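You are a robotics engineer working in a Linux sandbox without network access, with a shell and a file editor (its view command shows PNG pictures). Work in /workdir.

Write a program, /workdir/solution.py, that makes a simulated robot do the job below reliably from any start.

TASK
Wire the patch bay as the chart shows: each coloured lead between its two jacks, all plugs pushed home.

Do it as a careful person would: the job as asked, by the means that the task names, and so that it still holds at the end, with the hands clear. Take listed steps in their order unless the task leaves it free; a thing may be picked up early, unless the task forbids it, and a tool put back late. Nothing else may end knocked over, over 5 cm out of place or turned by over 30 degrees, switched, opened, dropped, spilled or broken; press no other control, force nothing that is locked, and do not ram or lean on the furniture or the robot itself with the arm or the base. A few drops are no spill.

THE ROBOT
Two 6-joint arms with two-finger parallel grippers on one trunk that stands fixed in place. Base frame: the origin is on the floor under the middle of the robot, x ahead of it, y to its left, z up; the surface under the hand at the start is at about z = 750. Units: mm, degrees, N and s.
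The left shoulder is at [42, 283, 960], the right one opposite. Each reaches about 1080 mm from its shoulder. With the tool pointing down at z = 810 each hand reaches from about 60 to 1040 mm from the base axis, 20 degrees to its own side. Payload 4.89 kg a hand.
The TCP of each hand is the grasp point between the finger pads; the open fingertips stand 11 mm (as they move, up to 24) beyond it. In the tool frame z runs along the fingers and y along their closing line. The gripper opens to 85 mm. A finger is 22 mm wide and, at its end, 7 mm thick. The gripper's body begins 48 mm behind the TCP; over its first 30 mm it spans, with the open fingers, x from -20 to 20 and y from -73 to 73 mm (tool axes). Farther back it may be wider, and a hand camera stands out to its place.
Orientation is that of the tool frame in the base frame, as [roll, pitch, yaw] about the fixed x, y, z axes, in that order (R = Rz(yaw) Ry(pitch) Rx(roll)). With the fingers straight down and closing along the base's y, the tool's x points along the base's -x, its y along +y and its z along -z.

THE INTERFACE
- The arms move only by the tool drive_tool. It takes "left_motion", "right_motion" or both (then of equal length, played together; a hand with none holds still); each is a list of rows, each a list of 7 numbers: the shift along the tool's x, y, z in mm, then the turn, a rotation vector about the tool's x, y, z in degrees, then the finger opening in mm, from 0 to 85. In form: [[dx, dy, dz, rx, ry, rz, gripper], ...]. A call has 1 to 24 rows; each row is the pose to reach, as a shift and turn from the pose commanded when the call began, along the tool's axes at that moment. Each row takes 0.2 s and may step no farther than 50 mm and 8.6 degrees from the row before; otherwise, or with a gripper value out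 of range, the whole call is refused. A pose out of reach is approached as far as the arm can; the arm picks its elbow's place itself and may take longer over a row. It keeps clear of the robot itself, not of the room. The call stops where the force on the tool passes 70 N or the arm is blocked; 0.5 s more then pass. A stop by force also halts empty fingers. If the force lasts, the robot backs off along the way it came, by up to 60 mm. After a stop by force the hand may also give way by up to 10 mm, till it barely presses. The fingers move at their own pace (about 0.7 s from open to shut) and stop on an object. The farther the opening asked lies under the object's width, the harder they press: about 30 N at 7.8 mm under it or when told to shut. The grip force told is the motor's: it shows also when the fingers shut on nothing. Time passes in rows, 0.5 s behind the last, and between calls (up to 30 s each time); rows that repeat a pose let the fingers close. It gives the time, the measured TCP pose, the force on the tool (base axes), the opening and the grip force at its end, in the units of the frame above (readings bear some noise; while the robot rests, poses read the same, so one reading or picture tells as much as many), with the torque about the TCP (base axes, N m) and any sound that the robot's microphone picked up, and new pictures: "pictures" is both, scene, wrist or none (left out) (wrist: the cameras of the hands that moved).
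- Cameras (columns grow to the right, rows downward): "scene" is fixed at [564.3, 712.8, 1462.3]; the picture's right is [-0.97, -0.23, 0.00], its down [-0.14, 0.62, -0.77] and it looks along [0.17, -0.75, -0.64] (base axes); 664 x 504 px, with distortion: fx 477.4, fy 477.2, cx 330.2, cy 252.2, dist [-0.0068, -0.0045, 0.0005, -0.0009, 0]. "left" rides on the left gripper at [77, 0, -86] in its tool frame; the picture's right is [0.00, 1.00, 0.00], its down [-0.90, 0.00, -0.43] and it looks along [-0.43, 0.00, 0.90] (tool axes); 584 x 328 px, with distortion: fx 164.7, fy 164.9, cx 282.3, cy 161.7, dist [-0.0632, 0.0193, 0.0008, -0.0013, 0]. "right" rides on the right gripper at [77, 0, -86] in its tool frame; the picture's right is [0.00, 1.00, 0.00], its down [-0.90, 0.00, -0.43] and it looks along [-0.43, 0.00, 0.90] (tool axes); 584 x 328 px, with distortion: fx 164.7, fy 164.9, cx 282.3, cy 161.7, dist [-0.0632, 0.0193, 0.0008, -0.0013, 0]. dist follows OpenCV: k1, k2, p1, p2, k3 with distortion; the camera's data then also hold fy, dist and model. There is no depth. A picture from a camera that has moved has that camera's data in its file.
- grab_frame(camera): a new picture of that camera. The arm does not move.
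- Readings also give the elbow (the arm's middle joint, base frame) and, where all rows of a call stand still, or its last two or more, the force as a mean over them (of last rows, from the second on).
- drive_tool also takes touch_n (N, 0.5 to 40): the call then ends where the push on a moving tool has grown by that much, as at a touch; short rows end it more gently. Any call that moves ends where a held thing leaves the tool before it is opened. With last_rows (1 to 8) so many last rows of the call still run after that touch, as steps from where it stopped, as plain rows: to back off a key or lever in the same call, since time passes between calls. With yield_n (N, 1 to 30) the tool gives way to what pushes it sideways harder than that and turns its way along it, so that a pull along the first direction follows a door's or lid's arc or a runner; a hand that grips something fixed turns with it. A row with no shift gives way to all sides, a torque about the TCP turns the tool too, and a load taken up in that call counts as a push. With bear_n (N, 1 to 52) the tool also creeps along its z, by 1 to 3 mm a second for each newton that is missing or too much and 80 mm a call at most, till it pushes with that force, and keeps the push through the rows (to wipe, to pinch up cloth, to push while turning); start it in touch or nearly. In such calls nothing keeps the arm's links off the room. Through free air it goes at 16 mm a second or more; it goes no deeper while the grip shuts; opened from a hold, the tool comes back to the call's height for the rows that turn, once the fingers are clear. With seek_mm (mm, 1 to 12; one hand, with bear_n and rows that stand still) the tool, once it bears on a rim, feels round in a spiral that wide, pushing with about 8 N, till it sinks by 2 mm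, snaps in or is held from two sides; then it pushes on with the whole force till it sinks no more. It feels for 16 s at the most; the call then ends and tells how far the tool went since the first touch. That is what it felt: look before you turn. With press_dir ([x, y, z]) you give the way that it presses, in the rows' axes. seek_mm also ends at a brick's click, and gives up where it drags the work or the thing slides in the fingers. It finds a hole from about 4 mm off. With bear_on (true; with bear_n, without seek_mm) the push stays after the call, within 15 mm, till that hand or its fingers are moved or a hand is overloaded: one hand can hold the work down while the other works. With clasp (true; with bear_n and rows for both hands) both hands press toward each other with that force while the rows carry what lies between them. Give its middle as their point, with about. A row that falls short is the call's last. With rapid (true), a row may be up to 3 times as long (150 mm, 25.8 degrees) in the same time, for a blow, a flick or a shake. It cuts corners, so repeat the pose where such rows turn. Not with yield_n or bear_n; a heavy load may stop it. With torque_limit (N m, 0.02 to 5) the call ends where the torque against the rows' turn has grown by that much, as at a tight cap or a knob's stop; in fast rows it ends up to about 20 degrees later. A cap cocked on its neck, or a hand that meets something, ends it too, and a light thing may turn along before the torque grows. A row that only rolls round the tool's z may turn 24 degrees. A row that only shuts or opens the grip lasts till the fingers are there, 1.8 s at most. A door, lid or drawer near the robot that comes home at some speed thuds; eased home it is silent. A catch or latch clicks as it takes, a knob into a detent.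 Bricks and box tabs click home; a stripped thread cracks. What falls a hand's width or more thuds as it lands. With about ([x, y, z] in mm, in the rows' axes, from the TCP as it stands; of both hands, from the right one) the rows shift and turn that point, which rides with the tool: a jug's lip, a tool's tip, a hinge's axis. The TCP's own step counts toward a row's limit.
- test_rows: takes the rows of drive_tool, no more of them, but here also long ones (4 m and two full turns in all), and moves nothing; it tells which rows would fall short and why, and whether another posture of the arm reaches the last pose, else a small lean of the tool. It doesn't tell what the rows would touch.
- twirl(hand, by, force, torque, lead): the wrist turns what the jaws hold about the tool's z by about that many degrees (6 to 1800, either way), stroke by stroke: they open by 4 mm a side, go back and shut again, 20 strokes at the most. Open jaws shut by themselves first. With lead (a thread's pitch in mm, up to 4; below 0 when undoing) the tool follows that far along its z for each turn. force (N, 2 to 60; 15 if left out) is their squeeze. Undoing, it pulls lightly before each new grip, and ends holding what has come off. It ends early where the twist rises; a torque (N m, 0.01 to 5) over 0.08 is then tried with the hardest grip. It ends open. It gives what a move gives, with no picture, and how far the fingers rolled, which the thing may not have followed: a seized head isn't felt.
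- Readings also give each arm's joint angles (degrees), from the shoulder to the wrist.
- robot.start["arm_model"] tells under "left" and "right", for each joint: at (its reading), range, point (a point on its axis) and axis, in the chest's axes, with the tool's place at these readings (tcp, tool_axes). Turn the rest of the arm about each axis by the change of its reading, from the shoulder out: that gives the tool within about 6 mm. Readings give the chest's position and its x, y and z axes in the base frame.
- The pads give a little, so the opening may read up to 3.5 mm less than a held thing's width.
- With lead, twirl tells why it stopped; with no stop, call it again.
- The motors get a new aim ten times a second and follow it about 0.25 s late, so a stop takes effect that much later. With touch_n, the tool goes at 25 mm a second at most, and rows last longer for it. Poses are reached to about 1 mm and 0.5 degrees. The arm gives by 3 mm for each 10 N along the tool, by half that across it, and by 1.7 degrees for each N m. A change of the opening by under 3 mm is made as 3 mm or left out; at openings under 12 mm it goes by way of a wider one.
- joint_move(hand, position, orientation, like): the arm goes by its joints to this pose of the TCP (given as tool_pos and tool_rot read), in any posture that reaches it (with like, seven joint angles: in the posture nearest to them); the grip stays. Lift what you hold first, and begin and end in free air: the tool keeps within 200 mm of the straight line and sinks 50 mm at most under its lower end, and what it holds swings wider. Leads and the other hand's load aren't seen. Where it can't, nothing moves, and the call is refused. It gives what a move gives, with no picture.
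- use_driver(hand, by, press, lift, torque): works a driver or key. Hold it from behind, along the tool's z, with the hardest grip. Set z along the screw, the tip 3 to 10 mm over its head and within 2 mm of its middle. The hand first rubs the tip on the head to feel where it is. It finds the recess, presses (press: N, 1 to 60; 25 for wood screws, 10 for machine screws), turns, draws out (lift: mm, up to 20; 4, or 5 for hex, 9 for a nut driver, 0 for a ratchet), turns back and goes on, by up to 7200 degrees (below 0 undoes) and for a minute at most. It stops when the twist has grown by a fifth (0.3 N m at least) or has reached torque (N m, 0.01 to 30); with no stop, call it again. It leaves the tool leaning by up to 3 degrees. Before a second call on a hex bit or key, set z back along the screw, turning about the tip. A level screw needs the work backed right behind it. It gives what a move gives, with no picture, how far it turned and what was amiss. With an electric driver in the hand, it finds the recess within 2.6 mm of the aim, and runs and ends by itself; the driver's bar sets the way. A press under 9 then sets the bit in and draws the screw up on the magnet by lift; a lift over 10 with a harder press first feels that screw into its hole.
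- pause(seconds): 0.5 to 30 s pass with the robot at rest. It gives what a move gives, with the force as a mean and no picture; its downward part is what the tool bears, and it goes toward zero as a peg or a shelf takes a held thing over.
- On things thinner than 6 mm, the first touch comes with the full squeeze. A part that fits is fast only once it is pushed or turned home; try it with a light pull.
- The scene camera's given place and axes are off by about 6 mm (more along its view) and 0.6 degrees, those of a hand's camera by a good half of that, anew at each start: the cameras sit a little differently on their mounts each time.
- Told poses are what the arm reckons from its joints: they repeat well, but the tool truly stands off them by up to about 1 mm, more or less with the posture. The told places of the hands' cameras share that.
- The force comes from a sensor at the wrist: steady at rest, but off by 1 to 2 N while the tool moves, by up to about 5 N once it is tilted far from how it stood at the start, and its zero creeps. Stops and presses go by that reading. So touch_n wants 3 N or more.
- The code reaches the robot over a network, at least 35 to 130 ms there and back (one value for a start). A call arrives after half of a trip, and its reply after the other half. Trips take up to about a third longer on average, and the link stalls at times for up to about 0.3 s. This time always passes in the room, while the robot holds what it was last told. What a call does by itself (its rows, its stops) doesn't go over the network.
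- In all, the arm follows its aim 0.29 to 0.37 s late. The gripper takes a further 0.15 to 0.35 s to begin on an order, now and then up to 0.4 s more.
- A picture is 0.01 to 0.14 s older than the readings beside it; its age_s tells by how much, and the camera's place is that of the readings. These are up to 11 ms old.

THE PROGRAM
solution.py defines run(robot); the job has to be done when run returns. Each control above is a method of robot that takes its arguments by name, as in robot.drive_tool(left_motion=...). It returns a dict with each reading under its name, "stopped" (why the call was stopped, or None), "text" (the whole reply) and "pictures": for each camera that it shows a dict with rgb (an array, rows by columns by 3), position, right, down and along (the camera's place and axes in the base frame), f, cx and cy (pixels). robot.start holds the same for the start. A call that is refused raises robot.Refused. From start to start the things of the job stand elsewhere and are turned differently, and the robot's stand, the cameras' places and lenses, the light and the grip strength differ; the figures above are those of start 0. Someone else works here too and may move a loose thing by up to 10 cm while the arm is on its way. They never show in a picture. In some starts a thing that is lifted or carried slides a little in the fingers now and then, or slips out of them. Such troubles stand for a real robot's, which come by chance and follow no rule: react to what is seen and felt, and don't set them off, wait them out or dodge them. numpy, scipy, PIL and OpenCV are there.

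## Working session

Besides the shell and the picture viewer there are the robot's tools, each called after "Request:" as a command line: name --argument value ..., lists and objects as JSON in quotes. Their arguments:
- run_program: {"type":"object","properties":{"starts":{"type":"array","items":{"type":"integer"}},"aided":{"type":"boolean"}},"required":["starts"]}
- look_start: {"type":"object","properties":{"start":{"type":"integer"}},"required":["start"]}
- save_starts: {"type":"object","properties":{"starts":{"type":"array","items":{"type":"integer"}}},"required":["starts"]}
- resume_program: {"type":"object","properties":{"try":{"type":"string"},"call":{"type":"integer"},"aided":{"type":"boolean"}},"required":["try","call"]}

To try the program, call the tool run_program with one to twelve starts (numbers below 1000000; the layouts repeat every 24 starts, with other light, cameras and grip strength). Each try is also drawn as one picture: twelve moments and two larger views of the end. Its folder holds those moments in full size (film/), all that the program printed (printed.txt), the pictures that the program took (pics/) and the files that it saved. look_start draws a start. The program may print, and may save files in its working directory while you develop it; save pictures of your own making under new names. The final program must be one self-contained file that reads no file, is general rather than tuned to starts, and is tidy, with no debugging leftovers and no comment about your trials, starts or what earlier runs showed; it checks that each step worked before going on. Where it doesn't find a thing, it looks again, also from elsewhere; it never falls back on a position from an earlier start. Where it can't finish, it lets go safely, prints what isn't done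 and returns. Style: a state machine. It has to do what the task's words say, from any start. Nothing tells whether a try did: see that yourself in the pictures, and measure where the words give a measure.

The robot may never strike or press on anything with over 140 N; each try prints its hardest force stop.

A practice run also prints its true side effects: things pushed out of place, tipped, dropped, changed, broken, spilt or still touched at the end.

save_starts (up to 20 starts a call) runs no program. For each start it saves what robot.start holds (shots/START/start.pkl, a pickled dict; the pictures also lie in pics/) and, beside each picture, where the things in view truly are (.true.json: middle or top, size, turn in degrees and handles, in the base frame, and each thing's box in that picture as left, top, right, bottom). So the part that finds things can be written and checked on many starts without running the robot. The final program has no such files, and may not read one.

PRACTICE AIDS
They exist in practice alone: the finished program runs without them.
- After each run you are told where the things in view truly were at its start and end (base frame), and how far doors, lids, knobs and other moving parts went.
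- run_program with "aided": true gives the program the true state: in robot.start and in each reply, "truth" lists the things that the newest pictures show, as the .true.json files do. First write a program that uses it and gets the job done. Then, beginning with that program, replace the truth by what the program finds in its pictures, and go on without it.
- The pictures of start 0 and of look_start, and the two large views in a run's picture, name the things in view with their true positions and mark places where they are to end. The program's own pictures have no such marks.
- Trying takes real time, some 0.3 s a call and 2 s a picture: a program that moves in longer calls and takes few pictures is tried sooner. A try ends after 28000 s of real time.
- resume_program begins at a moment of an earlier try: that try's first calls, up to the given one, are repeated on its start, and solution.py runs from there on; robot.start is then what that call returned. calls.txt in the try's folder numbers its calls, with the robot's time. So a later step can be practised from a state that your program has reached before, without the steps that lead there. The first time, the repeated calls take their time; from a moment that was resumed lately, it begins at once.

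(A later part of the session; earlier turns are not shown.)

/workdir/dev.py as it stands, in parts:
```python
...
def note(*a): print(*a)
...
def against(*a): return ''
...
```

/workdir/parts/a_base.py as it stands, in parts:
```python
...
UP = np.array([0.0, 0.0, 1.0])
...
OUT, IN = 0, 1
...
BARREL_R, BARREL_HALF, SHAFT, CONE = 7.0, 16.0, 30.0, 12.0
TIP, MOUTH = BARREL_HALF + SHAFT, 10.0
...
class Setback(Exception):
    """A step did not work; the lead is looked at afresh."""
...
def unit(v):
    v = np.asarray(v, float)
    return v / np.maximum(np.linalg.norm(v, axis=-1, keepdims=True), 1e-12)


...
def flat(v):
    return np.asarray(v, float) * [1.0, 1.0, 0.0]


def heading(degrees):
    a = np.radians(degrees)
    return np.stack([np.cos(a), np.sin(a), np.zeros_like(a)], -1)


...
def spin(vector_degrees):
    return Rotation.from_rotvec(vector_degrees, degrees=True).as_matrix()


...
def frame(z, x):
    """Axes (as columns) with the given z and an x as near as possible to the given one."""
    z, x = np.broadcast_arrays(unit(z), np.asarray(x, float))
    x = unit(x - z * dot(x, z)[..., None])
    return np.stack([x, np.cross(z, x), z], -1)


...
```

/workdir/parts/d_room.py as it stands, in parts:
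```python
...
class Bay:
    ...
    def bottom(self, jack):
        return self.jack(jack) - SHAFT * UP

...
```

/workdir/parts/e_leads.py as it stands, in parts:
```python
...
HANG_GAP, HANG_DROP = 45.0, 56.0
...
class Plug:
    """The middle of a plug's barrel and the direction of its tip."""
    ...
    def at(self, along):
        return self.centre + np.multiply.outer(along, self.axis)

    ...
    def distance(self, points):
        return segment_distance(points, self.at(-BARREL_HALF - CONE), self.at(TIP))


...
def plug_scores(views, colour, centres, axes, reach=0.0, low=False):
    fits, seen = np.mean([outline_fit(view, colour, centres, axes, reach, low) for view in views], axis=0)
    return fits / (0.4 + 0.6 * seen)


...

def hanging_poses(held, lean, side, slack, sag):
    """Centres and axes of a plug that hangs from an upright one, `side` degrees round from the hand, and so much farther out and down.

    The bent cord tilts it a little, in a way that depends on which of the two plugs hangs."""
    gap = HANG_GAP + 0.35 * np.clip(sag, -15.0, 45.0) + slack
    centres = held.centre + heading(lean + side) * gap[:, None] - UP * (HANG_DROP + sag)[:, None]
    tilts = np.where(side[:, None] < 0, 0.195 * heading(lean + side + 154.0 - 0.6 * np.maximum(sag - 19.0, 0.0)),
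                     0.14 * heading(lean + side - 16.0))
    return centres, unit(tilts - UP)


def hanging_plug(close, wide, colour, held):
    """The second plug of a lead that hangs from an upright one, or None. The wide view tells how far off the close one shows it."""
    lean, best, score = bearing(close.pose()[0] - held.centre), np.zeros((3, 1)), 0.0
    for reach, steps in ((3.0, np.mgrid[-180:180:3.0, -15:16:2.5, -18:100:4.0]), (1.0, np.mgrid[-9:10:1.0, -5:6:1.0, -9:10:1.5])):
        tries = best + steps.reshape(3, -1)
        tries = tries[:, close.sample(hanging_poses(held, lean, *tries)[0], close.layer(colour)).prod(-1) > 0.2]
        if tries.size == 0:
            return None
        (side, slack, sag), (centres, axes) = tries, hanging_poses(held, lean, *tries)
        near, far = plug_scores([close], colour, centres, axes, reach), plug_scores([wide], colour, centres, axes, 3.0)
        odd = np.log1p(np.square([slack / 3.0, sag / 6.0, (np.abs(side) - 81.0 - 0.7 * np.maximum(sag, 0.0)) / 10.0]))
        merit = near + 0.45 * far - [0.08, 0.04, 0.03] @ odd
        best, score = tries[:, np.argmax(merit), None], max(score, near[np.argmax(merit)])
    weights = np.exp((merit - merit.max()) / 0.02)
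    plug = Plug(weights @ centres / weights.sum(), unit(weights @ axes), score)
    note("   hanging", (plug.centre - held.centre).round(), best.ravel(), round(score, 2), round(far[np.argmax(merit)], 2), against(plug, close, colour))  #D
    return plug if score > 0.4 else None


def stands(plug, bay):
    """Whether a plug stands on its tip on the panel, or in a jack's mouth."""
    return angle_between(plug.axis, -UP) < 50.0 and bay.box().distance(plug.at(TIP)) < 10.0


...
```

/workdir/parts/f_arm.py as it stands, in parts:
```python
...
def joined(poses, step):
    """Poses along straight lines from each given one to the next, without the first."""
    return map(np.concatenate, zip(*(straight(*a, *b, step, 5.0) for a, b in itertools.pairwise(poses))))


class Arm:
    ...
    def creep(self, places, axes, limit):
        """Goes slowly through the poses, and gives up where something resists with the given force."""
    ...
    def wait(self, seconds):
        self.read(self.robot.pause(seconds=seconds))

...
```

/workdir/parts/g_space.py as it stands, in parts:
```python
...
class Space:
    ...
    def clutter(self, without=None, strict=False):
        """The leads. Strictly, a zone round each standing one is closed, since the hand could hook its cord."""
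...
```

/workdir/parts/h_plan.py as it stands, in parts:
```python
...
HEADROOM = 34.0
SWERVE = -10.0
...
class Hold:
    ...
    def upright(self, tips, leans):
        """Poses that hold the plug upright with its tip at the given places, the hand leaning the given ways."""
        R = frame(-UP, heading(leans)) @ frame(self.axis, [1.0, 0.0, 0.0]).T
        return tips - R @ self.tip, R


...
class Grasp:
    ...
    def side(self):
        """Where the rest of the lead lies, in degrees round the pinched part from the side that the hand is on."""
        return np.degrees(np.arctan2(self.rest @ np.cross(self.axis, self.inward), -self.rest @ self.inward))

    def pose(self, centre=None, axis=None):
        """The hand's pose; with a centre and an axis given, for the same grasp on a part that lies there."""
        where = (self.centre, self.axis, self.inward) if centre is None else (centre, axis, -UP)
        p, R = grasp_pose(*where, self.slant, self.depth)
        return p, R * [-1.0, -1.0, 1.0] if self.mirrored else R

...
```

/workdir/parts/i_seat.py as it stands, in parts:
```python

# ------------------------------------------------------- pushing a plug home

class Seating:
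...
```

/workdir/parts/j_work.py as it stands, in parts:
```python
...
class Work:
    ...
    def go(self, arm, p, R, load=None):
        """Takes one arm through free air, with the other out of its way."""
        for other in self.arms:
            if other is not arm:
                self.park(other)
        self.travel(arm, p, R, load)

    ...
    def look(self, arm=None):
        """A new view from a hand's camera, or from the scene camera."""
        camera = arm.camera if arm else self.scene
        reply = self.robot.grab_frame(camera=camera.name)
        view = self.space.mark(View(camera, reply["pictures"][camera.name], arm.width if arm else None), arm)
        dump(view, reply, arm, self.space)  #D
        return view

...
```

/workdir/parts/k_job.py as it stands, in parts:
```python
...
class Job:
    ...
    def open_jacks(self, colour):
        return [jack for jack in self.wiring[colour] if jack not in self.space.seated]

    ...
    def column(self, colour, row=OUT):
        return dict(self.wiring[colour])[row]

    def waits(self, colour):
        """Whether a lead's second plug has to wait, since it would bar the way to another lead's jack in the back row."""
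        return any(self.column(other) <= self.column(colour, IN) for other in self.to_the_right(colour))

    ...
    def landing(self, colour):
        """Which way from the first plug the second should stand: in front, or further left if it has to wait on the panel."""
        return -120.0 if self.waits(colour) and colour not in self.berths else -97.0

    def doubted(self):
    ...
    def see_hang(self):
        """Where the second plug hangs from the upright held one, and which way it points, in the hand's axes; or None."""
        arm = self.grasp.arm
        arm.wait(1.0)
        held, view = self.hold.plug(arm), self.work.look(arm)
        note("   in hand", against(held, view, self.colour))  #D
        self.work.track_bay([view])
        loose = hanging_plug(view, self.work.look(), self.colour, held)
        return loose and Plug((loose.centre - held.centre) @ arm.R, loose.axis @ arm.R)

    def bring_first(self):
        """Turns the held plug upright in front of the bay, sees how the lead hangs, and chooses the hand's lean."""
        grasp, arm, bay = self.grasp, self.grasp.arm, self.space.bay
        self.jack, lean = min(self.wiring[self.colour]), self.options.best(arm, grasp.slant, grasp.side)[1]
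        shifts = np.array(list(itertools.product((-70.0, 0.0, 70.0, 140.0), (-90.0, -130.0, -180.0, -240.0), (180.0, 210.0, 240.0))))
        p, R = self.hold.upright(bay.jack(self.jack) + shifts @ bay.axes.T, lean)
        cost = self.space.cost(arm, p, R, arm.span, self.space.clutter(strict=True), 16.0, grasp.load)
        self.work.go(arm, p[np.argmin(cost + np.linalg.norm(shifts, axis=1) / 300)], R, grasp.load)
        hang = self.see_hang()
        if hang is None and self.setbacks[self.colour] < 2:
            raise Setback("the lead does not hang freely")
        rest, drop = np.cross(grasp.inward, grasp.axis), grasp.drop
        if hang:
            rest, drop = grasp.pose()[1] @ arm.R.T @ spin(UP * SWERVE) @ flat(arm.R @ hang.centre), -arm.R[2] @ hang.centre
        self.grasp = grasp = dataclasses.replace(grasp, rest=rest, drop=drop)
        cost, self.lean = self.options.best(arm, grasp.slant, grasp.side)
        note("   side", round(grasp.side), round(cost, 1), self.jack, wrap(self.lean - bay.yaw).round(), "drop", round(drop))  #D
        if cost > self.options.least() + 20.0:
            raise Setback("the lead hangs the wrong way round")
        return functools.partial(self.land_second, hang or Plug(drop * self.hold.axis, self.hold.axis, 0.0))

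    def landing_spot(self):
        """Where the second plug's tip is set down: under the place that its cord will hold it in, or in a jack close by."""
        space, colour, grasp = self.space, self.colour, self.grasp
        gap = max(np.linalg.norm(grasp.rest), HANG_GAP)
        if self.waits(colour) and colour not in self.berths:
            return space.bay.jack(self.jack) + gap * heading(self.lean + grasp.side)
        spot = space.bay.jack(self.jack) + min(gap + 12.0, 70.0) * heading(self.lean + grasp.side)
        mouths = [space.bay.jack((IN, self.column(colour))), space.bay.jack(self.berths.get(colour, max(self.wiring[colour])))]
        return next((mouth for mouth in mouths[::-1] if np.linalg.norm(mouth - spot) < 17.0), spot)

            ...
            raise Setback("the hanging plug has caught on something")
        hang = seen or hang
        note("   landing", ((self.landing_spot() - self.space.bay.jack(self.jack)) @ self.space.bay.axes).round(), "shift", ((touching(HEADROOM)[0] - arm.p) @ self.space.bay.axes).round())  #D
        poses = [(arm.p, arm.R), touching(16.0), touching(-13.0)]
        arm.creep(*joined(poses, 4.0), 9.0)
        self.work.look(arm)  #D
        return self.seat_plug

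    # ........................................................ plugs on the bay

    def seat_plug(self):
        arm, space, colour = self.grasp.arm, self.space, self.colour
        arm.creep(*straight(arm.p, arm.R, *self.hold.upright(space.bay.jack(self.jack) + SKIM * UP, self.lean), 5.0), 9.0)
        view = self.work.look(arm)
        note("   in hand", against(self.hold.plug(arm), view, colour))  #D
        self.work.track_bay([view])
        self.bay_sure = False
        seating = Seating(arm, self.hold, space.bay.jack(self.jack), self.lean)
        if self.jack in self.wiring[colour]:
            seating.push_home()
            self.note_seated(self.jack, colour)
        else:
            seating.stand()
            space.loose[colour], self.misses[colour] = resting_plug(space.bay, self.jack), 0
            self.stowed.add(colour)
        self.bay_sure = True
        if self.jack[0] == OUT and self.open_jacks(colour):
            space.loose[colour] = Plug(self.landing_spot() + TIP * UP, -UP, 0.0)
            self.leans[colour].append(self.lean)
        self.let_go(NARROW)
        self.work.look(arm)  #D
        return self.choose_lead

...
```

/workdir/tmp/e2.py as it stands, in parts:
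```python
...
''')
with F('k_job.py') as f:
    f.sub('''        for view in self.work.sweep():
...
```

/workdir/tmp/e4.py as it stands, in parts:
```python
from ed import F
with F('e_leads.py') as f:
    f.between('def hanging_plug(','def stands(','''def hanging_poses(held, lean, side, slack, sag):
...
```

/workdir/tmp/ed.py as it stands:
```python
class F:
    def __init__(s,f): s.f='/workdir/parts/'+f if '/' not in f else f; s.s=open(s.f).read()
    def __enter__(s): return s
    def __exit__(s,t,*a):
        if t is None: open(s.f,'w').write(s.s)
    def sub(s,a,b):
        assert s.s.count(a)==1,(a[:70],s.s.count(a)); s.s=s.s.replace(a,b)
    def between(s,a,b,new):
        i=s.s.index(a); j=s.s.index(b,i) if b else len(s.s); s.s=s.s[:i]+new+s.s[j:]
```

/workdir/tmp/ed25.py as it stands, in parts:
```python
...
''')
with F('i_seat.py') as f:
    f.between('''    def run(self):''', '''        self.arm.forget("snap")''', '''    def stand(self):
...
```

```bash
cd /workdir; for m in 0 1 2 3; do echo "method $m: $(grep -h "TRIAL $m" runs/030_*/log.txt | grep -c CAPT) of $(grep -h "TRIAL $m" runs/030_*/log.txt | wc -l)"; grep -h "TRIAL $m" runs/030_*/log.txt | grep miss | sed -E 's/.*TRIAL . //; s/\.//g; s/ +/ /g' | head -14 | paste - - ; done; grep -h "SETBACK\|BUG" runs/030_*/log.txt | head; grep -h "fixtures\| rest " runs/030_start116/log.txt | head -6
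```

```text
method 0: 17 of 36
[7 3 5] | [-3 11 1] 12 | [ 2 21 0] 14 miss	[ 1 -0 1] | [ 2 4 -0] 12 | [ 1 12 -0] 11 miss
[-1 -0 -1] | [-4 12 0] 15 | [-5 17 0] 7 miss	[5 4 5] | [-3 1 -1] 10 | [-8 17 -0] 11 miss
[-0 1 -1] | [-2 13 0] 15 | [-3 17 0] 7 miss	[-1 1 1] | [-7 8 -0] 13 | [-7 11 0] 4 miss
[-6 -2 -3] | [-12 -1 -0] 12 | [-9 6 0] 7 miss	[-2 -1 -2] | [-13 1 -0] 11 | [-13 8 0] 8 miss
[ 1 -0 -2] | [-4 7 -0] 13 | [-8 16 0] 9 miss	[-10 -3 -10] | [-4 -0 0] 16 | [-3 5 -9] 5 miss
[-1 4 0] | [-4 1 -7] 8 | [-4 5 -9] 5 miss	[-2 2 -4] | [-8 14 0] 15 | [-10 18 0] 7 miss
[-6 -1 -6] | [-2 -1 0] 15 | [-11 17 0] 8 miss	[ 3 -1 5] | [-8 4 5] 11 | [-2 6 -0] 13 miss
method 1: 6 of 36
[-2 -2 -1] | [ 3 -6 0] 7 | [-0 8 0] 15 miss	[ 2 -2 0] | [ 6 -8 0] 7 | [2 8 1] 17 miss
[3 2 3] | [ 4 14 -0] 12 | [-2 19 0] 9 miss	[-4 -0 -3] | [ 5 -6 0] 8 | [2 8 0] 15 miss
[-5 -0 -5] | [ 4 -7 0] 8 | [4 6 0] 15 miss	[6 3 6] | [6 1 0] 7 | [-1 10 0] 14 miss
[ 1 -2 1] | [ 6 -6 0] 7 | [-0 9 -0] 18 miss	[-1 0 -0] | [ 9 -6 0] 9 | [3 9 0] 20 miss
[7 2 8] | [12 12 -0] 11 | [ 4 19 -0] 12 miss	[ 0 -1 0] | [ 2 -5 0] 6 | [1 0 0] 6 miss
[-3 -2 -2] | [ -2 -14 0] 6 | [-2 0 -0] 13 miss	[4 1 4] | [ 7 -4 0] 6 | [-9 13 -0] 11 miss
[-1 -1 -1] | [ 9 -5 0] 9 | [4 7 0] 19 miss	[-1 -0 -0] | [ 6 -4 0] 8 | [ 1 9 -0] 17 miss
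method 2: 15 of 36
[-1 -1 -1] | [-3 -3 0] 14 | [-4 4 0] 8 miss	[-6 -2 -4] | [-6 -4 0] 15 | [-6 2 0] 7 miss
[4 1 3] | [ -4 -16 0] 8 | [-6 2 0] 15 miss	[3 1 2] | [ 6 -3 0] 14 | [ 3 7 -0] 11 miss
[-6 0 -3] | [-10 -8 0] 15 | [-7 -1 0] 7 miss	[5 0 4] | [ -6 -14 -0] 12 | [-5 1 -0] 12 miss
[-4 -0 -1] | [-4 -4 0] 15 | [-6 5 -0] 10 miss	[ 3 -2 -0] | [ 3 -5 0] 15 | [-1 8 0] 16 miss
[-2 -1 -3] | [-3 -4 0] 15 | [-5 4 0] 9 miss	[ 1 -0 3] | [ -6 -11 -0] 11 | [-8 5 0] 14 miss
[3 2 3] | [ -5 -10 -0] 11 | [-7 5 -0] 13 miss	[3 4 4] | [-6 -8 -0] 11 | [-10 23 0] 9 miss
[-2 -2 -0] | [-9 -7 0] 14 | [-10 3 0] 9 miss	[-6 -1 -6] | [-8 -5 0] 16 | [-6 5 1] 10 miss
method 3: 22 of 36
[0 2 0] | [ 3 13 -0] 10 | [-3 19 0] 9 miss	[-3 -2 -2] | [ 3 -5 0] 6 | [-5 17 0] 8 miss
[6 3 6] | [15 12 -0] 10 | [ 8 20 0] 15 miss	[-5 -2 -6] | [ 2 -6 0] 8 | [-1 6 0] 15 miss
[-6 -1 -7] | [-12 1 0] 6 | [-15 16 0] 6 miss	[ 1 -1 0] | [ 1 11 -0] 11 | [-5 17 -0] 11 miss
[-4 -1 -5] | [ 2 -4 0] 8 | [-1 8 0] 15 miss	[5 3 2] | [ 8 23 0] 15 | [ 5 24 0] 7 miss
[6 3 6] | [13 9 -0] 11 | [10 16 0] 7 miss	[-1 3 -0] | [-1 7 0] 8 | [-3 12 0] 4 miss
[-4 -3 -5] | [ 7 -10 0] 7 | [9 4 0] 14 miss	[8 4 6] | [13 1 0] 7 | [14 16 -0] 11 miss
[3 2 2] | [10 11 1] 10 | [ 9 16 0] 6 miss	[1 0 2] | [16 4 0] 9 | [14 13 -0] 11 miss
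[   0.0 c0 p0]    rest left [ 388.  190. 1130.] 0.03 -7.3
[  10.2 c5 p1]    fixtures: chart [1073.  -45.  750.] -98.0 0.725
[  10.2 c5 p1]    fixtures: bay [870. -89. 802.] -90.0 0.055 0.0
[  10.2 c6 p2]    fixtures: chart [1073.  -45.  750.] -98.0 0.725
[  10.2 c6 p2]    fixtures: bay [870. -89. 802.] -90.0 0.055 0.055
[  10.2 c7 p3]    fixtures: chart [1073.  -45.  750.] -98.0 0.725
```

```bash
cd /workdir; for s in 98 105 113 115 116 117; do echo "$s: $(grep -h "TRIAL" runs/030_start$s/log.txt | sed -E 's/.*TRIAL . //; s/\.//g; s/ +/ /g' | awk -F'|' '{print $3}' | grep -E -- '-(9|8|10|11|7)\]' | sed 's/CAPT//; s/miss//' | head -8 | tr '\n' ' ')"; done; for m in 0 1 2 3; do echo "m$m: $(grep -h "TRIAL $m" runs/030_*/log.txt | sed -E 's/.*TRIAL . //; s/\.//g; s/ +/ /g' | awk -F'|' '{print $3}' | grep -cE -- '-(9|8|10|11|7|6|5)\]')"; done;  grep -h "TRIAL [03]" runs/030_*/log.txt | sed -E 's/.*TRIAL //; s/\.//g; s/ +/ /g; s/\[ /[/g' | grep -E -- '-(9|8|10|11|7|6|5)\] [0-9]+ (CAPT|miss)' | cut -d'|' -f1,2 | sort | paste - - - - 
```

```text
98:  [-1 0 -9] 2   [-1 0 -9] 2   [-1 0 -9] 2   [-1 0 -9] 2   [-0 0 -9] 2   [-1 -0 -9] 1   [-0 0 -9] 2   [-1 -0 -9] 1  
105:  [-1 5 -9] 4   [-2 5 -9] 5   [ 0 2 -9] 2   [-0 5 -9] 4   [ 0 2 -9] 2   [ 0 2 -9] 2   [ 0 2 -9] 2   [ 0 2 -9] 2  
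113:  [-0 4 -9] 5   [-0 3 -9] 5   [-0 4 -9] 5   [ 1 1 -9] 2   [ 1 1 -9] 2   [ 2 1 -9] 2   [ 2 1 -9] 2   [ 1 -0 -9] 1  
115:  [-2 5 -9] 5   [-1 2 -9] 2   [-1 2 -9] 2   [-2 5 -9] 4   [-1 2 -9] 2   [-1 2 -9] 1   [-1 3 -9] 2   [-1 2 -9] 2  
116:  [-3 5 -9] 5   [-4 5 -9] 5   [-3 5 -9] 4   [-3 3 -9] 4   [-3 2 -9] 2   [-3 2 -9] 2   [-4 4 -9] 4   [-2 1 -9] 2  
117:  [-0 3 -9] 2   [-0 3 -9] 2   [-0 3 -9] 2   [-0 3 -9] 2   [-0 3 -9] 2   [-0 2 -9] 1   [-0 3 -9] 2   [-0 3 -9] 2  
m0: 19
m1: 6
m2: 15
m3: 22
0 [-1 -0 -1] | [-1 2 -6] 10 	0 [-1 0 -1] | [-3 3 -5] 13 	0 [-1 1 0] | [-3 2 -4] 14 	0 [-1 4 0] | [-4 1 -7] 8 
0 [-10 -3 -10] | [-4 -0 0] 16 	0 [-2 -1 -2] | [-2 3 -5] 11 	0 [-2 -3 -2] | [-3 1 -5] 10 	0 [-2 1 -2] | [-0 2 -7] 8 
0 [-3 -2 -3] | [-3 1 -5] 12 	0 [-3 -2 -3] | [-4 1 -0] 13 	0 [-5 -3 -3] | [0 0 -7] 9 	0 [-6 -1 -2] | [-1 2 -6] 10 
0 [0 -1 -2] | [-3 -3 -0] 12 	0 [2 -0 0] | [-3 1 -4] 11 	0 [3 -1 3] | [-9 7 1] 12 	0 [3 0 2] | [-2 2 -3] 12 
0 [3 1 1] | [-3 2 -4] 11 	0 [4 -1 4] | [-6 3 -0] 12 	0 [9 3 8] | [-2 -1 0] 9 	3 [-0 -2 0] | [-1 1 -6] 8 
3 [-0 -2 3] | [0 1 -5] 8 	3 [-1 2 0] | [0 2 -8] 7 	3 [-3 2 -1] | [0 2 -8] 6 	3 [-4 -0 -1] | [-2 0 -7] 7 
3 [-4 -3 -1] | [-2 -8 0] 5 	3 [-5 -0 -4] | [-2 4 -1] 8 	3 [-5 1 -5] | [1 0 -8] 6 	3 [0 -2 2] | [0 1 -6] 8 
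3 [0 2 0] | [-0 1 -8] 7 	3 [1 -0 -0] | [1 1 -6] 8 	3 [1 -0 -1] | [1 -1 -8] 5 	3 [1 -0 1] | [-0 1 -7] 8 
3 [1 -0 1] | [1 0 -6] 9 	3 [1 2 3] | [0 1 -6] 7 	3 [1 4 2] | [3 0 -8] 5 	3 [2 -0 1] | [2 0 -7] 6 
3 [2 1 2] | [0 2 -5] 7 	3 [2 1 2] | [1 0 -5] 9 	3 [3 3 4] | [0 2 -7] 6 	3 [4 1 2] | [2 -1 -7] 6 
3 [5 4 4] | [1 0 -3] 6 			
```

```bash
cd /workdir/tmp && cat > e5.py <<'E'
from ed import F
with F('e_leads.py') as f:
    f.between('def hanging_poses(','def hanging_plug(','''def hanging_poses(held, lean, side, slack, sag):
    """Centres and axes of a plug that hangs from an upright one, `side` degrees round from the hand, and so much farther out and down.

    The bent cord tilts its tip inward and a little to one side."""
    gap = HANG_GAP + 0.35 * np.clip(sag, -15.0, 45.0) + slack
    centres = held.centre + heading(lean + side) * gap[:, None] - UP * (HANG_DROP + sag)[:, None]
    return centres, unit(0.19 * heading(lean + side + 154.0 - 0.6 * np.maximum(sag - 19.0, 0.0)) - UP)


def soft_best(merits, values):
    """The mean of the values that come close to the best merit."""
    weights = np.exp((merits - merits.max()) / 0.02)
    return weights @ values / weights.sum()


''')
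    f.sub('''    weights = np.exp((merit - merit.max()) / 0.02)
    plug = Plug(weights @ centres / weights.sum(), unit(weights @ axes), score)
''','''    plug = Plug(soft_best(merit, centres), unit(soft_best(merit, axes)), score)
''')
    f.sub('def stands(','''def risen(view, colour, plug):
    """How far above the given pose a plug shows."""
    across = unit(np.cross(UP, plug.centre - view.pose()[0]))
    rise, shift, tilt = np.mgrid[-5:36:0.75, -9:10:1.0, -0.2:0.25:0.1].reshape(3, -1, 1)
    scores = plug_scores([view], colour, plug.centre + rise * UP + shift * across, unit(plug.axis + tilt * across), 1.5)
    return soft_best(scores - 0.01 * np.abs(shift[:, 0]), rise[:, 0])


def stands(''')
with F('i_seat.py') as f:
    f.sub('''# ------------------------------------------------------- pushing a plug home
''','''# ---------------------------------------------------------- plugs into jacks

class Landing:
    """Sets down the plug that hangs from a held one. `hang` is its pose when it hangs free, with the TCP as the origin."""
    PRESS = 10.0

    def __init__(self, work, arm, colour, hang):
        self.work, self.arm, self.colour, self.hang = work, arm, colour, hang

    def steer(self, tips):
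        """Leads the hand so that the plug's tip, if nothing held it up, would pass these places."""
        places = [self.arm.p, *(np.asarray(tips) - self.hang.at(TIP))]
        self.arm.creep(*joined([(place, self.arm.R) for place in places], 5.0), 9.0)

    def set_down(self, spot, press=PRESS):
        self.steer([spot + 12.0 * UP] * 4 + [spot - press * UP])

    def held_up(self):
        """How far the plug is held up by what it stands on, and the line of sight to it."""
        view, free = self.work.look(self.arm), Plug(self.arm.p + self.hang.centre, self.hang.axis)
        note("   held up", risen(view, self.colour, free).round(1), against(free, view, self.colour))  #D
        return risen(view, self.colour, free), free.centre - view.pose()[0]

    def gauge(self, spot):
        """Sets the plug down on the panel, which shows how far from the camera it truly hangs."""
        self.set_down(spot)
        rise, sight = self.held_up()
        if rise > 2.5 * self.PRESS:
            raise Setback("the hanging plug has caught on something")
        self.hang = Plug(self.hang.centre + sight * (self.PRESS - rise) / sight[2], self.hang.axis)

    def drop_in(self, mouth, graze, reach):
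        """Strokes the tip lightly to and fro over a jack; tells whether it has sunk into the mouth."""
        axes = frame(UP, self.hang.axis)
        ahead = np.arange(-reach, reach - 5.0, 1.2)
        tips = mouth + np.stack([ahead, reach * (-1.0) ** np.arange(len(ahead)), np.full(len(ahead), -graze)], 1) @ axes.T
        self.set_down(tips[0], 0.0)
        self.steer([*tips, mouth - graze * UP, mouth - self.PRESS * UP])
        return self.held_up()[0] < 0.5 * self.PRESS

''')
with F('k_job.py') as f:
    f.between('    def landing_spot(self):','    # ........................................................ plugs on the bay','''    def landing_jack(self, spot):
        """The front jack that the hanging plug is to stand in, if one near its own spot is clear; or None."""
        space, colour = self.space, self.colour
        if self.waits(colour) and colour not in self.berths:
            return None
        for jack in (self.berths.get(colour, max(self.wiring[colour])), (IN, self.column(colour))):
            above = space.bay.jack(jack) + UP * np.arange(20.0, 150.0, 15.0)[:, None]
            if np.linalg.norm(space.bay.jack(jack) - spot) < 50.0 and space.clutter().distance(above, 40.0).min() > 29.0:
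                return jack
        return None

    def land_second(self, hang):
        """Sets the hanging plug down first, in a jack's mouth if it can be got to drop in."""
        grasp, arm, bay = self.grasp, self.grasp.arm, self.space.bay
        R = self.hold.upright(np.zeros(3), self.lean)[1]
        spot = bay.jack(self.jack) + max(np.linalg.norm(grasp.rest), HANG_GAP) * heading(self.lean + grasp.side)
        jack = self.landing_jack(spot)
        first = bay.jack(jack) + 11.0 * bay.axes[:, 1] if jack else spot
        self.work.go(arm, first + HEADROOM * UP - R @ hang.at(TIP), R, grasp.load)
        arm.tether = arm.p
        self.searched.clear()
        hang = self.see_hang() or hang
        note("   landing", ((spot - bay.jack(self.jack)) @ bay.axes).round(), jack)  #D
        landing = Landing(self.work, arm, self.colour, Plug(R @ hang.centre, R @ hang.axis))
        landing.gauge(first)
        if jack and any(landing.drop_in(self.space.bay.jack(jack), *way) for way in ((4.0, 9.0), (2.5, 9.0), (5.5, 12.0))):
            spot = self.space.bay.bottom(jack) + (SHAFT - MOUTH) * UP
        elif jack:
            landing.set_down(spot)
        return functools.partial(self.seat_plug, Plug(spot + TIP * UP, -UP, 0.0))

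''')
    f.sub('''    def seat_plug(self):
''','''    def seat_plug(self, landed=None):
''')
    f.sub('''        if self.jack[0] == OUT and self.open_jacks(colour):
            space.loose[colour] = Plug(self.landing_spot() + TIP * UP, -UP, 0.0)
''','''        if landed:
            space.loose[colour] = landed
''')
    f.sub('''and which way it points, in the hand's axes; or None."""''','''and which way it points, in the tool frame; or None."""''')
    f.sub('''Plug((loose.centre - held.centre) @ arm.R, loose.axis @ arm.R)''','''Plug((loose.centre - arm.p) @ arm.R, loose.axis @ arm.R)''')
    f.sub('''            rest, drop = grasp.pose()[1] @ arm.R.T @ spin(UP * SWERVE) @ flat(arm.R @ hang.centre), -arm.R[2] @ hang.centre
''','''            offset = arm.R @ (hang.centre - self.hold.centre)
            rest, drop = grasp.pose()[1] @ arm.R.T @ spin(UP * SWERVE) @ flat(offset), -offset[2]
''')
    f.sub('''hang or Plug(drop * self.hold.axis, self.hold.axis, 0.0))''','''hang or Plug(self.hold.centre + drop * self.hold.axis, self.hold.axis))''')
    f.sub('''        """Which way from the first plug the second should stand: in front, or further left if it has to wait on the panel."""
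        return -120.0 if self.waits(colour) and colour not in self.berths else -97.0
''','''        """Which way from the first plug the second should stand: in front, or further left if that is where it is to go or wait."""
        if self.waits(colour) and colour not in self.berths:
            return -120.0
        return -112.0 if self.berths.get(colour, max(self.wiring[colour]))[1] < self.column(colour) else -97.0
''')
E
python3 e5.py; cd ..; grep -n "def resting_plug" -A3 parts/e_leads.py; grep -n "def frame" -A8 parts/a_base.py; sed -n '/^class Grasp/,/^def wiring_grasps/p' parts/h_plan.py | head -75
```

```text
39:def resting_plug(bay, jack):
40-    """A plug that only stands in a jack's mouth."""
41-    return Plug(bay.jack(jack) + UP * (TIP - MOUTH), -UP)
42-
89:def frame(z, x):
90-    """Axes (as columns) with the given z and an x as near as possible to the given one."""
91-    z, x = np.broadcast_arrays(unit(z), np.asarray(x, float))
92-    x = unit(x - z * dot(x, z)[..., None])
93-    return np.stack([x, np.cross(z, x), z], -1)
94-
95-
96-def segment_distance(points, a, b):
97-    d = b - a
class Grasp:
    """One way to pinch a plug or, where there is no plug, a cord.

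    `rest` points to the rest of the lead; `drop` tells how far the other plug hangs below this one when it is upright."""
    arm: Arm
    plug: Plug
    centre: np.ndarray
    axis: np.ndarray
    inward: np.ndarray
    rest: np.ndarray
    slant: float
    depth: float
    opening: float = OPEN
    mirrored: bool = False
    length: float = LEG + TIP + 15.0
    cost: float = 0.0
    behind: float = 0.0
    drop: float = HANG_DROP

    @property
    def lift(self):
        """The shift that takes a loose plug off the panel, or out of a jack, so that it can be turned upright."""
        way = -self.plug.axis if self.plug.axis[2] < (-0.55 if self.behind else -0.8) else UP
        return way * max(PANEL_Z + SKIM + TIP + self.behind - self.centre[2], 4.0) / way[2]

    @property
    def side(self):
        """Where the rest of the lead lies, in degrees round the pinched part from the side that the hand is on."""
        return np.degrees(np.arctan2(self.rest @ np.cross(self.axis, self.inward), -self.rest @ self.inward))

    def pose(self, centre=None, axis=None):
        """The hand's pose; with a centre and an axis given, for the same grasp on a part that lies there."""
        where = (self.centre, self.axis, self.inward) if centre is None else (centre, axis, -UP)
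        p, R = grasp_pose(*where, self.slant, self.depth)
        return p, R * [-1.0, -1.0, 1.0] if self.mirrored else R

    def onto(self, plug):
        """The same grasp on the plug as it was seen anew."""
        axis = plug.axis * np.sign(self.axis @ self.plug.axis)
        depth = min(self.depth, plug.centre[2] - TABLE_Z - 1.0) if self.inward[2] < -0.9 else self.depth
        return dataclasses.replace(self, plug=plug, centre=plug.at(-self.behind), axis=axis, inward=frame(axis, self.inward)[:, 0], depth=depth)

    def load(self, p, R):
        """Balls that cover the lead when it hangs from the hand at these poses."""
        place, axes = self.pose()
        held = p + R @ axes.T @ (self.centre - place)
        if self.plug is None:
            return held[:, None] - UP * np.linspace(40.0, self.length - 20.0, 6)[:, None], np.full(6, 30.0)
        axis, aside = R @ axes.T @ self.plug.axis, R @ axes.T @ frame(self.axis, self.rest)[:, 0]
        way = unit(0.45 * aside - axis)
        loose, bend = held + 95.0 * flat(way) + UP * (160.0 * way[:, 2:] - 144.0 - self.drop), held - 80.0 * axis
        balls = [held + 36.0 * axis, bend, (bend + loose) / 2 + 30.0 * UP, loose + 50.0 * UP, loose + 10.0 * UP, loose - 28.0 * UP]
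        return np.stack(balls, 1), np.array([8.0, 12.0, 20.0, 20.0, 20.0, 20.0])

    def laying(self, bends, ways, steps):
        """Poses that lay the hanging lead out with its bend at the given places and its tips pointing the given ways.

        The tips touch first, then the hand sinks away from them and keeps the cord drawn."""
        left, side = np.cross(UP, ways), np.copysign(1.0, self.side)
        if self.plug is None:
            centres, axes, run, rise, power = bends, -side * left, 1.3 * self.length, 0.92 * self.length, 1.2
        else:
            sense = np.sign(self.axis @ self.plug.axis)
            centres, axes = bends + LEG * ways - sense * side * LEG_GAP / 2 * left, sense * ways
            run, rise, power = 185.0, 248.0, 2.6
        p, R = self.pose(flat(centres) + UP * (TABLE_Z + self.depth + 2.5), axes)
        share = np.linspace(1.0, 0.0, steps)[:, None]
        places = p[..., None, :] + ways[..., None, :] * run * share ** power + UP * rise * share
        return places, np.repeat(R[..., None, :, :], steps, axis=-3)


def feasible(space, grasps, clutter):
    """Those of one arm's grasps that can be reached, with their costs; the fingers open less where room is short."""
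    p, R = map(np.array, zip(*(grasp.pose() for grasp in grasps)))
    wide, narrow = (approach_cost(space, grasps[0].arm, p, R, opening, clutter) for opening in (OPEN, NARROW))
```

```bash
cd /workdir && ls runs | tail -8 && wc -l parts/*.py && cat parts/i_seat.py
```

```text
025_start118
025_start98
030_start105
030_start113
030_start115
030_start116
030_start117
030_start98
   206 parts/a_base.py
    82 parts/b_hand.py
   170 parts/c_view.py
   231 parts/d_room.py
   374 parts/e_leads.py
   170 parts/f_arm.py
   348 parts/g_space.py
   378 parts/h_plan.py
   155 parts/i_seat.py
   230 parts/j_work.py
   561 parts/k_job.py
  2905 total


# ---------------------------------------------------------- plugs into jacks

class Landing:
    """Sets down the plug that hangs from a held one. `hang` is its pose when it hangs free, with the TCP as the origin."""
    PRESS = 10.0

    def __init__(self, work, arm, colour, hang):
        self.work, self.arm, self.colour, self.hang = work, arm, colour, hang

    def steer(self, tips):
        """Leads the hand so that the plug's tip, if nothing held it up, would pass these places."""
        places = [self.arm.p, *(np.asarray(tips) - self.hang.at(TIP))]
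        self.arm.creep(*joined([(place, self.arm.R) for place in places], 5.0), 9.0)

    def set_down(self, spot, press=PRESS):
        self.steer([spot + 12.0 * UP] * 4 + [spot - press * UP])

    def held_up(self):
        """How far the plug is held up by what it stands on, and the line of sight to it."""
        view, free = self.work.look(self.arm), Plug(self.arm.p + self.hang.centre, self.hang.axis)
        note("   held up", risen(view, self.colour, free).round(1), against(free, view, self.colour))  #D
        return risen(view, self.colour, free), free.centre - view.pose()[0]

    def gauge(self, spot):
        """Sets the plug down on the panel, which shows how far from the camera it truly hangs."""
        self.set_down(spot)
        rise, sight = self.held_up()
        if rise > 2.5 * self.PRESS:
            raise Setback("the hanging plug has caught on something")
        self.hang = Plug(self.hang.centre + sight * (self.PRESS - rise) / sight[2], self.hang.axis)

    def drop_in(self, mouth, graze, reach):
        """Strokes the tip lightly to and fro over a jack; tells whether it has sunk into the mouth."""
        axes = frame(UP, self.hang.axis)
        ahead = np.arange(-reach, reach - 5.0, 1.2)
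        tips = mouth + np.stack([ahead, reach * (-1.0) ** np.arange(len(ahead)), np.full(len(ahead), -graze)], 1) @ axes.T
        self.set_down(tips[0], 0.0)
        self.steer([*tips, mouth - graze * UP, mouth - self.PRESS * UP])
        return self.held_up()[0] < 0.5 * self.PRESS


class Seating:
    """Feels a held plug into a jack and pushes it until it has snapped in and goes no deeper."""
    ON_RIM, FOUND, PAST_MOUTH, TOO_DEEP = 0.9, 4.0, 13.0, SHAFT + 4.0
    FEEL_N, ENTER_N, SNAP_N, BOTTOM_N = 6.0, 13.0, 38.0, 22.0
    PECKS = [(0.0, 0), (3.4, 0), (3.4, 180), (3.4, 60), (3.4, 240), (3.4, 120), (3.4, 300), (6.8, 0), (6.8, 180), (5.9, 30),
             (5.9, 210), (5.9, 150), (5.9, 330), (5.9, 90), (5.9, 270), (10.2, 0), (10.2, 180), (9.0, 19), (9.0, 199), (9.0, 161), (9.0, 341)]

    def __init__(self, arm, hold, mouth, lean):
        self.arm, self.hold, self.mouth, self.lean = arm, hold, mouth, lean
        self.zero = arm.force

    @property
    def depth(self):
        return self.mouth[2] - self.hold.plug(self.arm).at(TIP)[2]

    @property
    def force(self):
        return self.arm.force - self.zero

    @property
    def home(self):
        return self.arm.heard("snap")

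    def step(self, shift, turn=np.zeros(3)):
        """A small move; it turns the plug about the jack's mouth."""
        shift = shift + (spin(turn) - np.eye(3)) @ (self.arm.p - self.mouth + 3.0 * UP)
        stopped = self.arm.drive([self.arm.row(shift, turn)] * 2)
        note("      seat", ((self.hold.plug(self.arm).at(TIP) - self.mouth) @ frame(UP, heading(self.lean))).round(1), "F", (self.force @ frame(UP, heading(self.lean))).round(1), turn.round(1) if turn.any() else "")  #D
        if stopped and not self.home:
            raise Setback(stopped)

    def press(self, push, steps=14):
        """Goes down, giving way sideways, until the plug stalls under the given push."""
        for _ in range(steps):
            if self.depth > self.TOO_DEEP:
                return
            before, push = self.depth, self.BOTTOM_N if self.home else push
            self.step(0.15 * flat(self.force) - UP * np.clip(0.3 * (push - self.force[2]), -2.0, 3.0))
            if self.force[2] > 0.75 * push and self.depth - before < 0.35 and np.linalg.norm(flat(self.force)) < 2.5:
                return

    def relax(self):
        self.step(self.force * [0.15, 0.15, 0.25])

    def peck(self, offset, reach):
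        """Comes down on a spot near the mouth, from so far above the panel, until the tip touches."""
        p, R = self.hold.upright(self.mouth + offset + reach * UP, self.lean)
        self.arm.line(p, R, step=10.0)
        self.arm.settle(p, R)
        self.step(np.zeros(3))
        self.zero = self.arm.force
        self.arm.follow(*straight(p, R, p - (2 * reach + 6.0) * UP, R, 2.0), touch_n=4.5)
        self.press(self.FEEL_N, 4)
        note("     peck", round(np.linalg.norm(offset), 1), round(wrap(bearing(offset) - self.lean, 0.0)), round(self.depth, 1))  #D

    def find_mouth(self):
        """A first touch beside the jack tells how far the plug truly stands out of the fingers.

        Spots where the tip sinks a little lie on the mouth's rim; their middle is tried next."""
        self.peck(9.5 * heading(self.lean + 90.0), SKIM)
        self.hold.centre -= self.depth * self.hold.axis
        offsets, rim = [distance * heading(self.lean + way) for distance, way in self.PECKS], []
        while offsets:
            offset = offsets.pop(0)
            self.step(UP * (3.0 + self.depth + 0.3 * self.force[2]))
            self.peck(offset, 4.0)
            if self.depth > self.FOUND:
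                return
            if self.depth > self.ON_RIM:
                rim.append(offset)
                if 1 < len(rim) < 6:
                    offsets.insert(0, np.mean(rim, axis=0))
        raise Setback("the plug does not find its jack")

    def straighten(self):
        """Tilts a plug that wedges in the mouth, one way after the other, for as long as that lets it in deeper."""
        ways = collections.deque(heading(self.lean + np.array([90.0, -90.0, 0.0, 180.0])))
        best, best_tilt, tilt, misses = self.depth, np.zeros(3), np.zeros(3), 0
        while best < self.PAST_MOUTH and not self.home:
            if misses == len(ways) or np.linalg.norm(best_tilt) > 14.0:
                raise Setback("the plug wedges in its jack")
            trial = best_tilt + ways[0] * np.clip(11.0 / max(best - 6.0, 1.0), 1.5, 3.5)
            self.step(UP * (self.depth - 4.5 + 0.3 * self.force[2]))
            self.step(np.zeros(3), trial - tilt)
            tilt = trial
            self.press(self.ENTER_N)
            if self.depth > best + 0.3:
                best, best_tilt, misses = self.depth, tilt, 0
            else:
                ways.rotate(-1)
                misses += 1

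    def stand(self):
        """Only stands the plug in the jack's mouth, where it cannot fall over."""
        self.arm.forget("snap")
        try:
            self.find_mouth()
            self.press(self.FEEL_N, 5)
        finally:
            self.relax()

    def push_home(self):
        self.arm.forget("snap")
        try:
            self.find_mouth()
            self.press(self.ENTER_N)
            self.straighten()
            self.press(self.SNAP_N, 20)
        finally:
            self.relax()
        if not self.home:
            raise Setback("the plug did not snap home")
```

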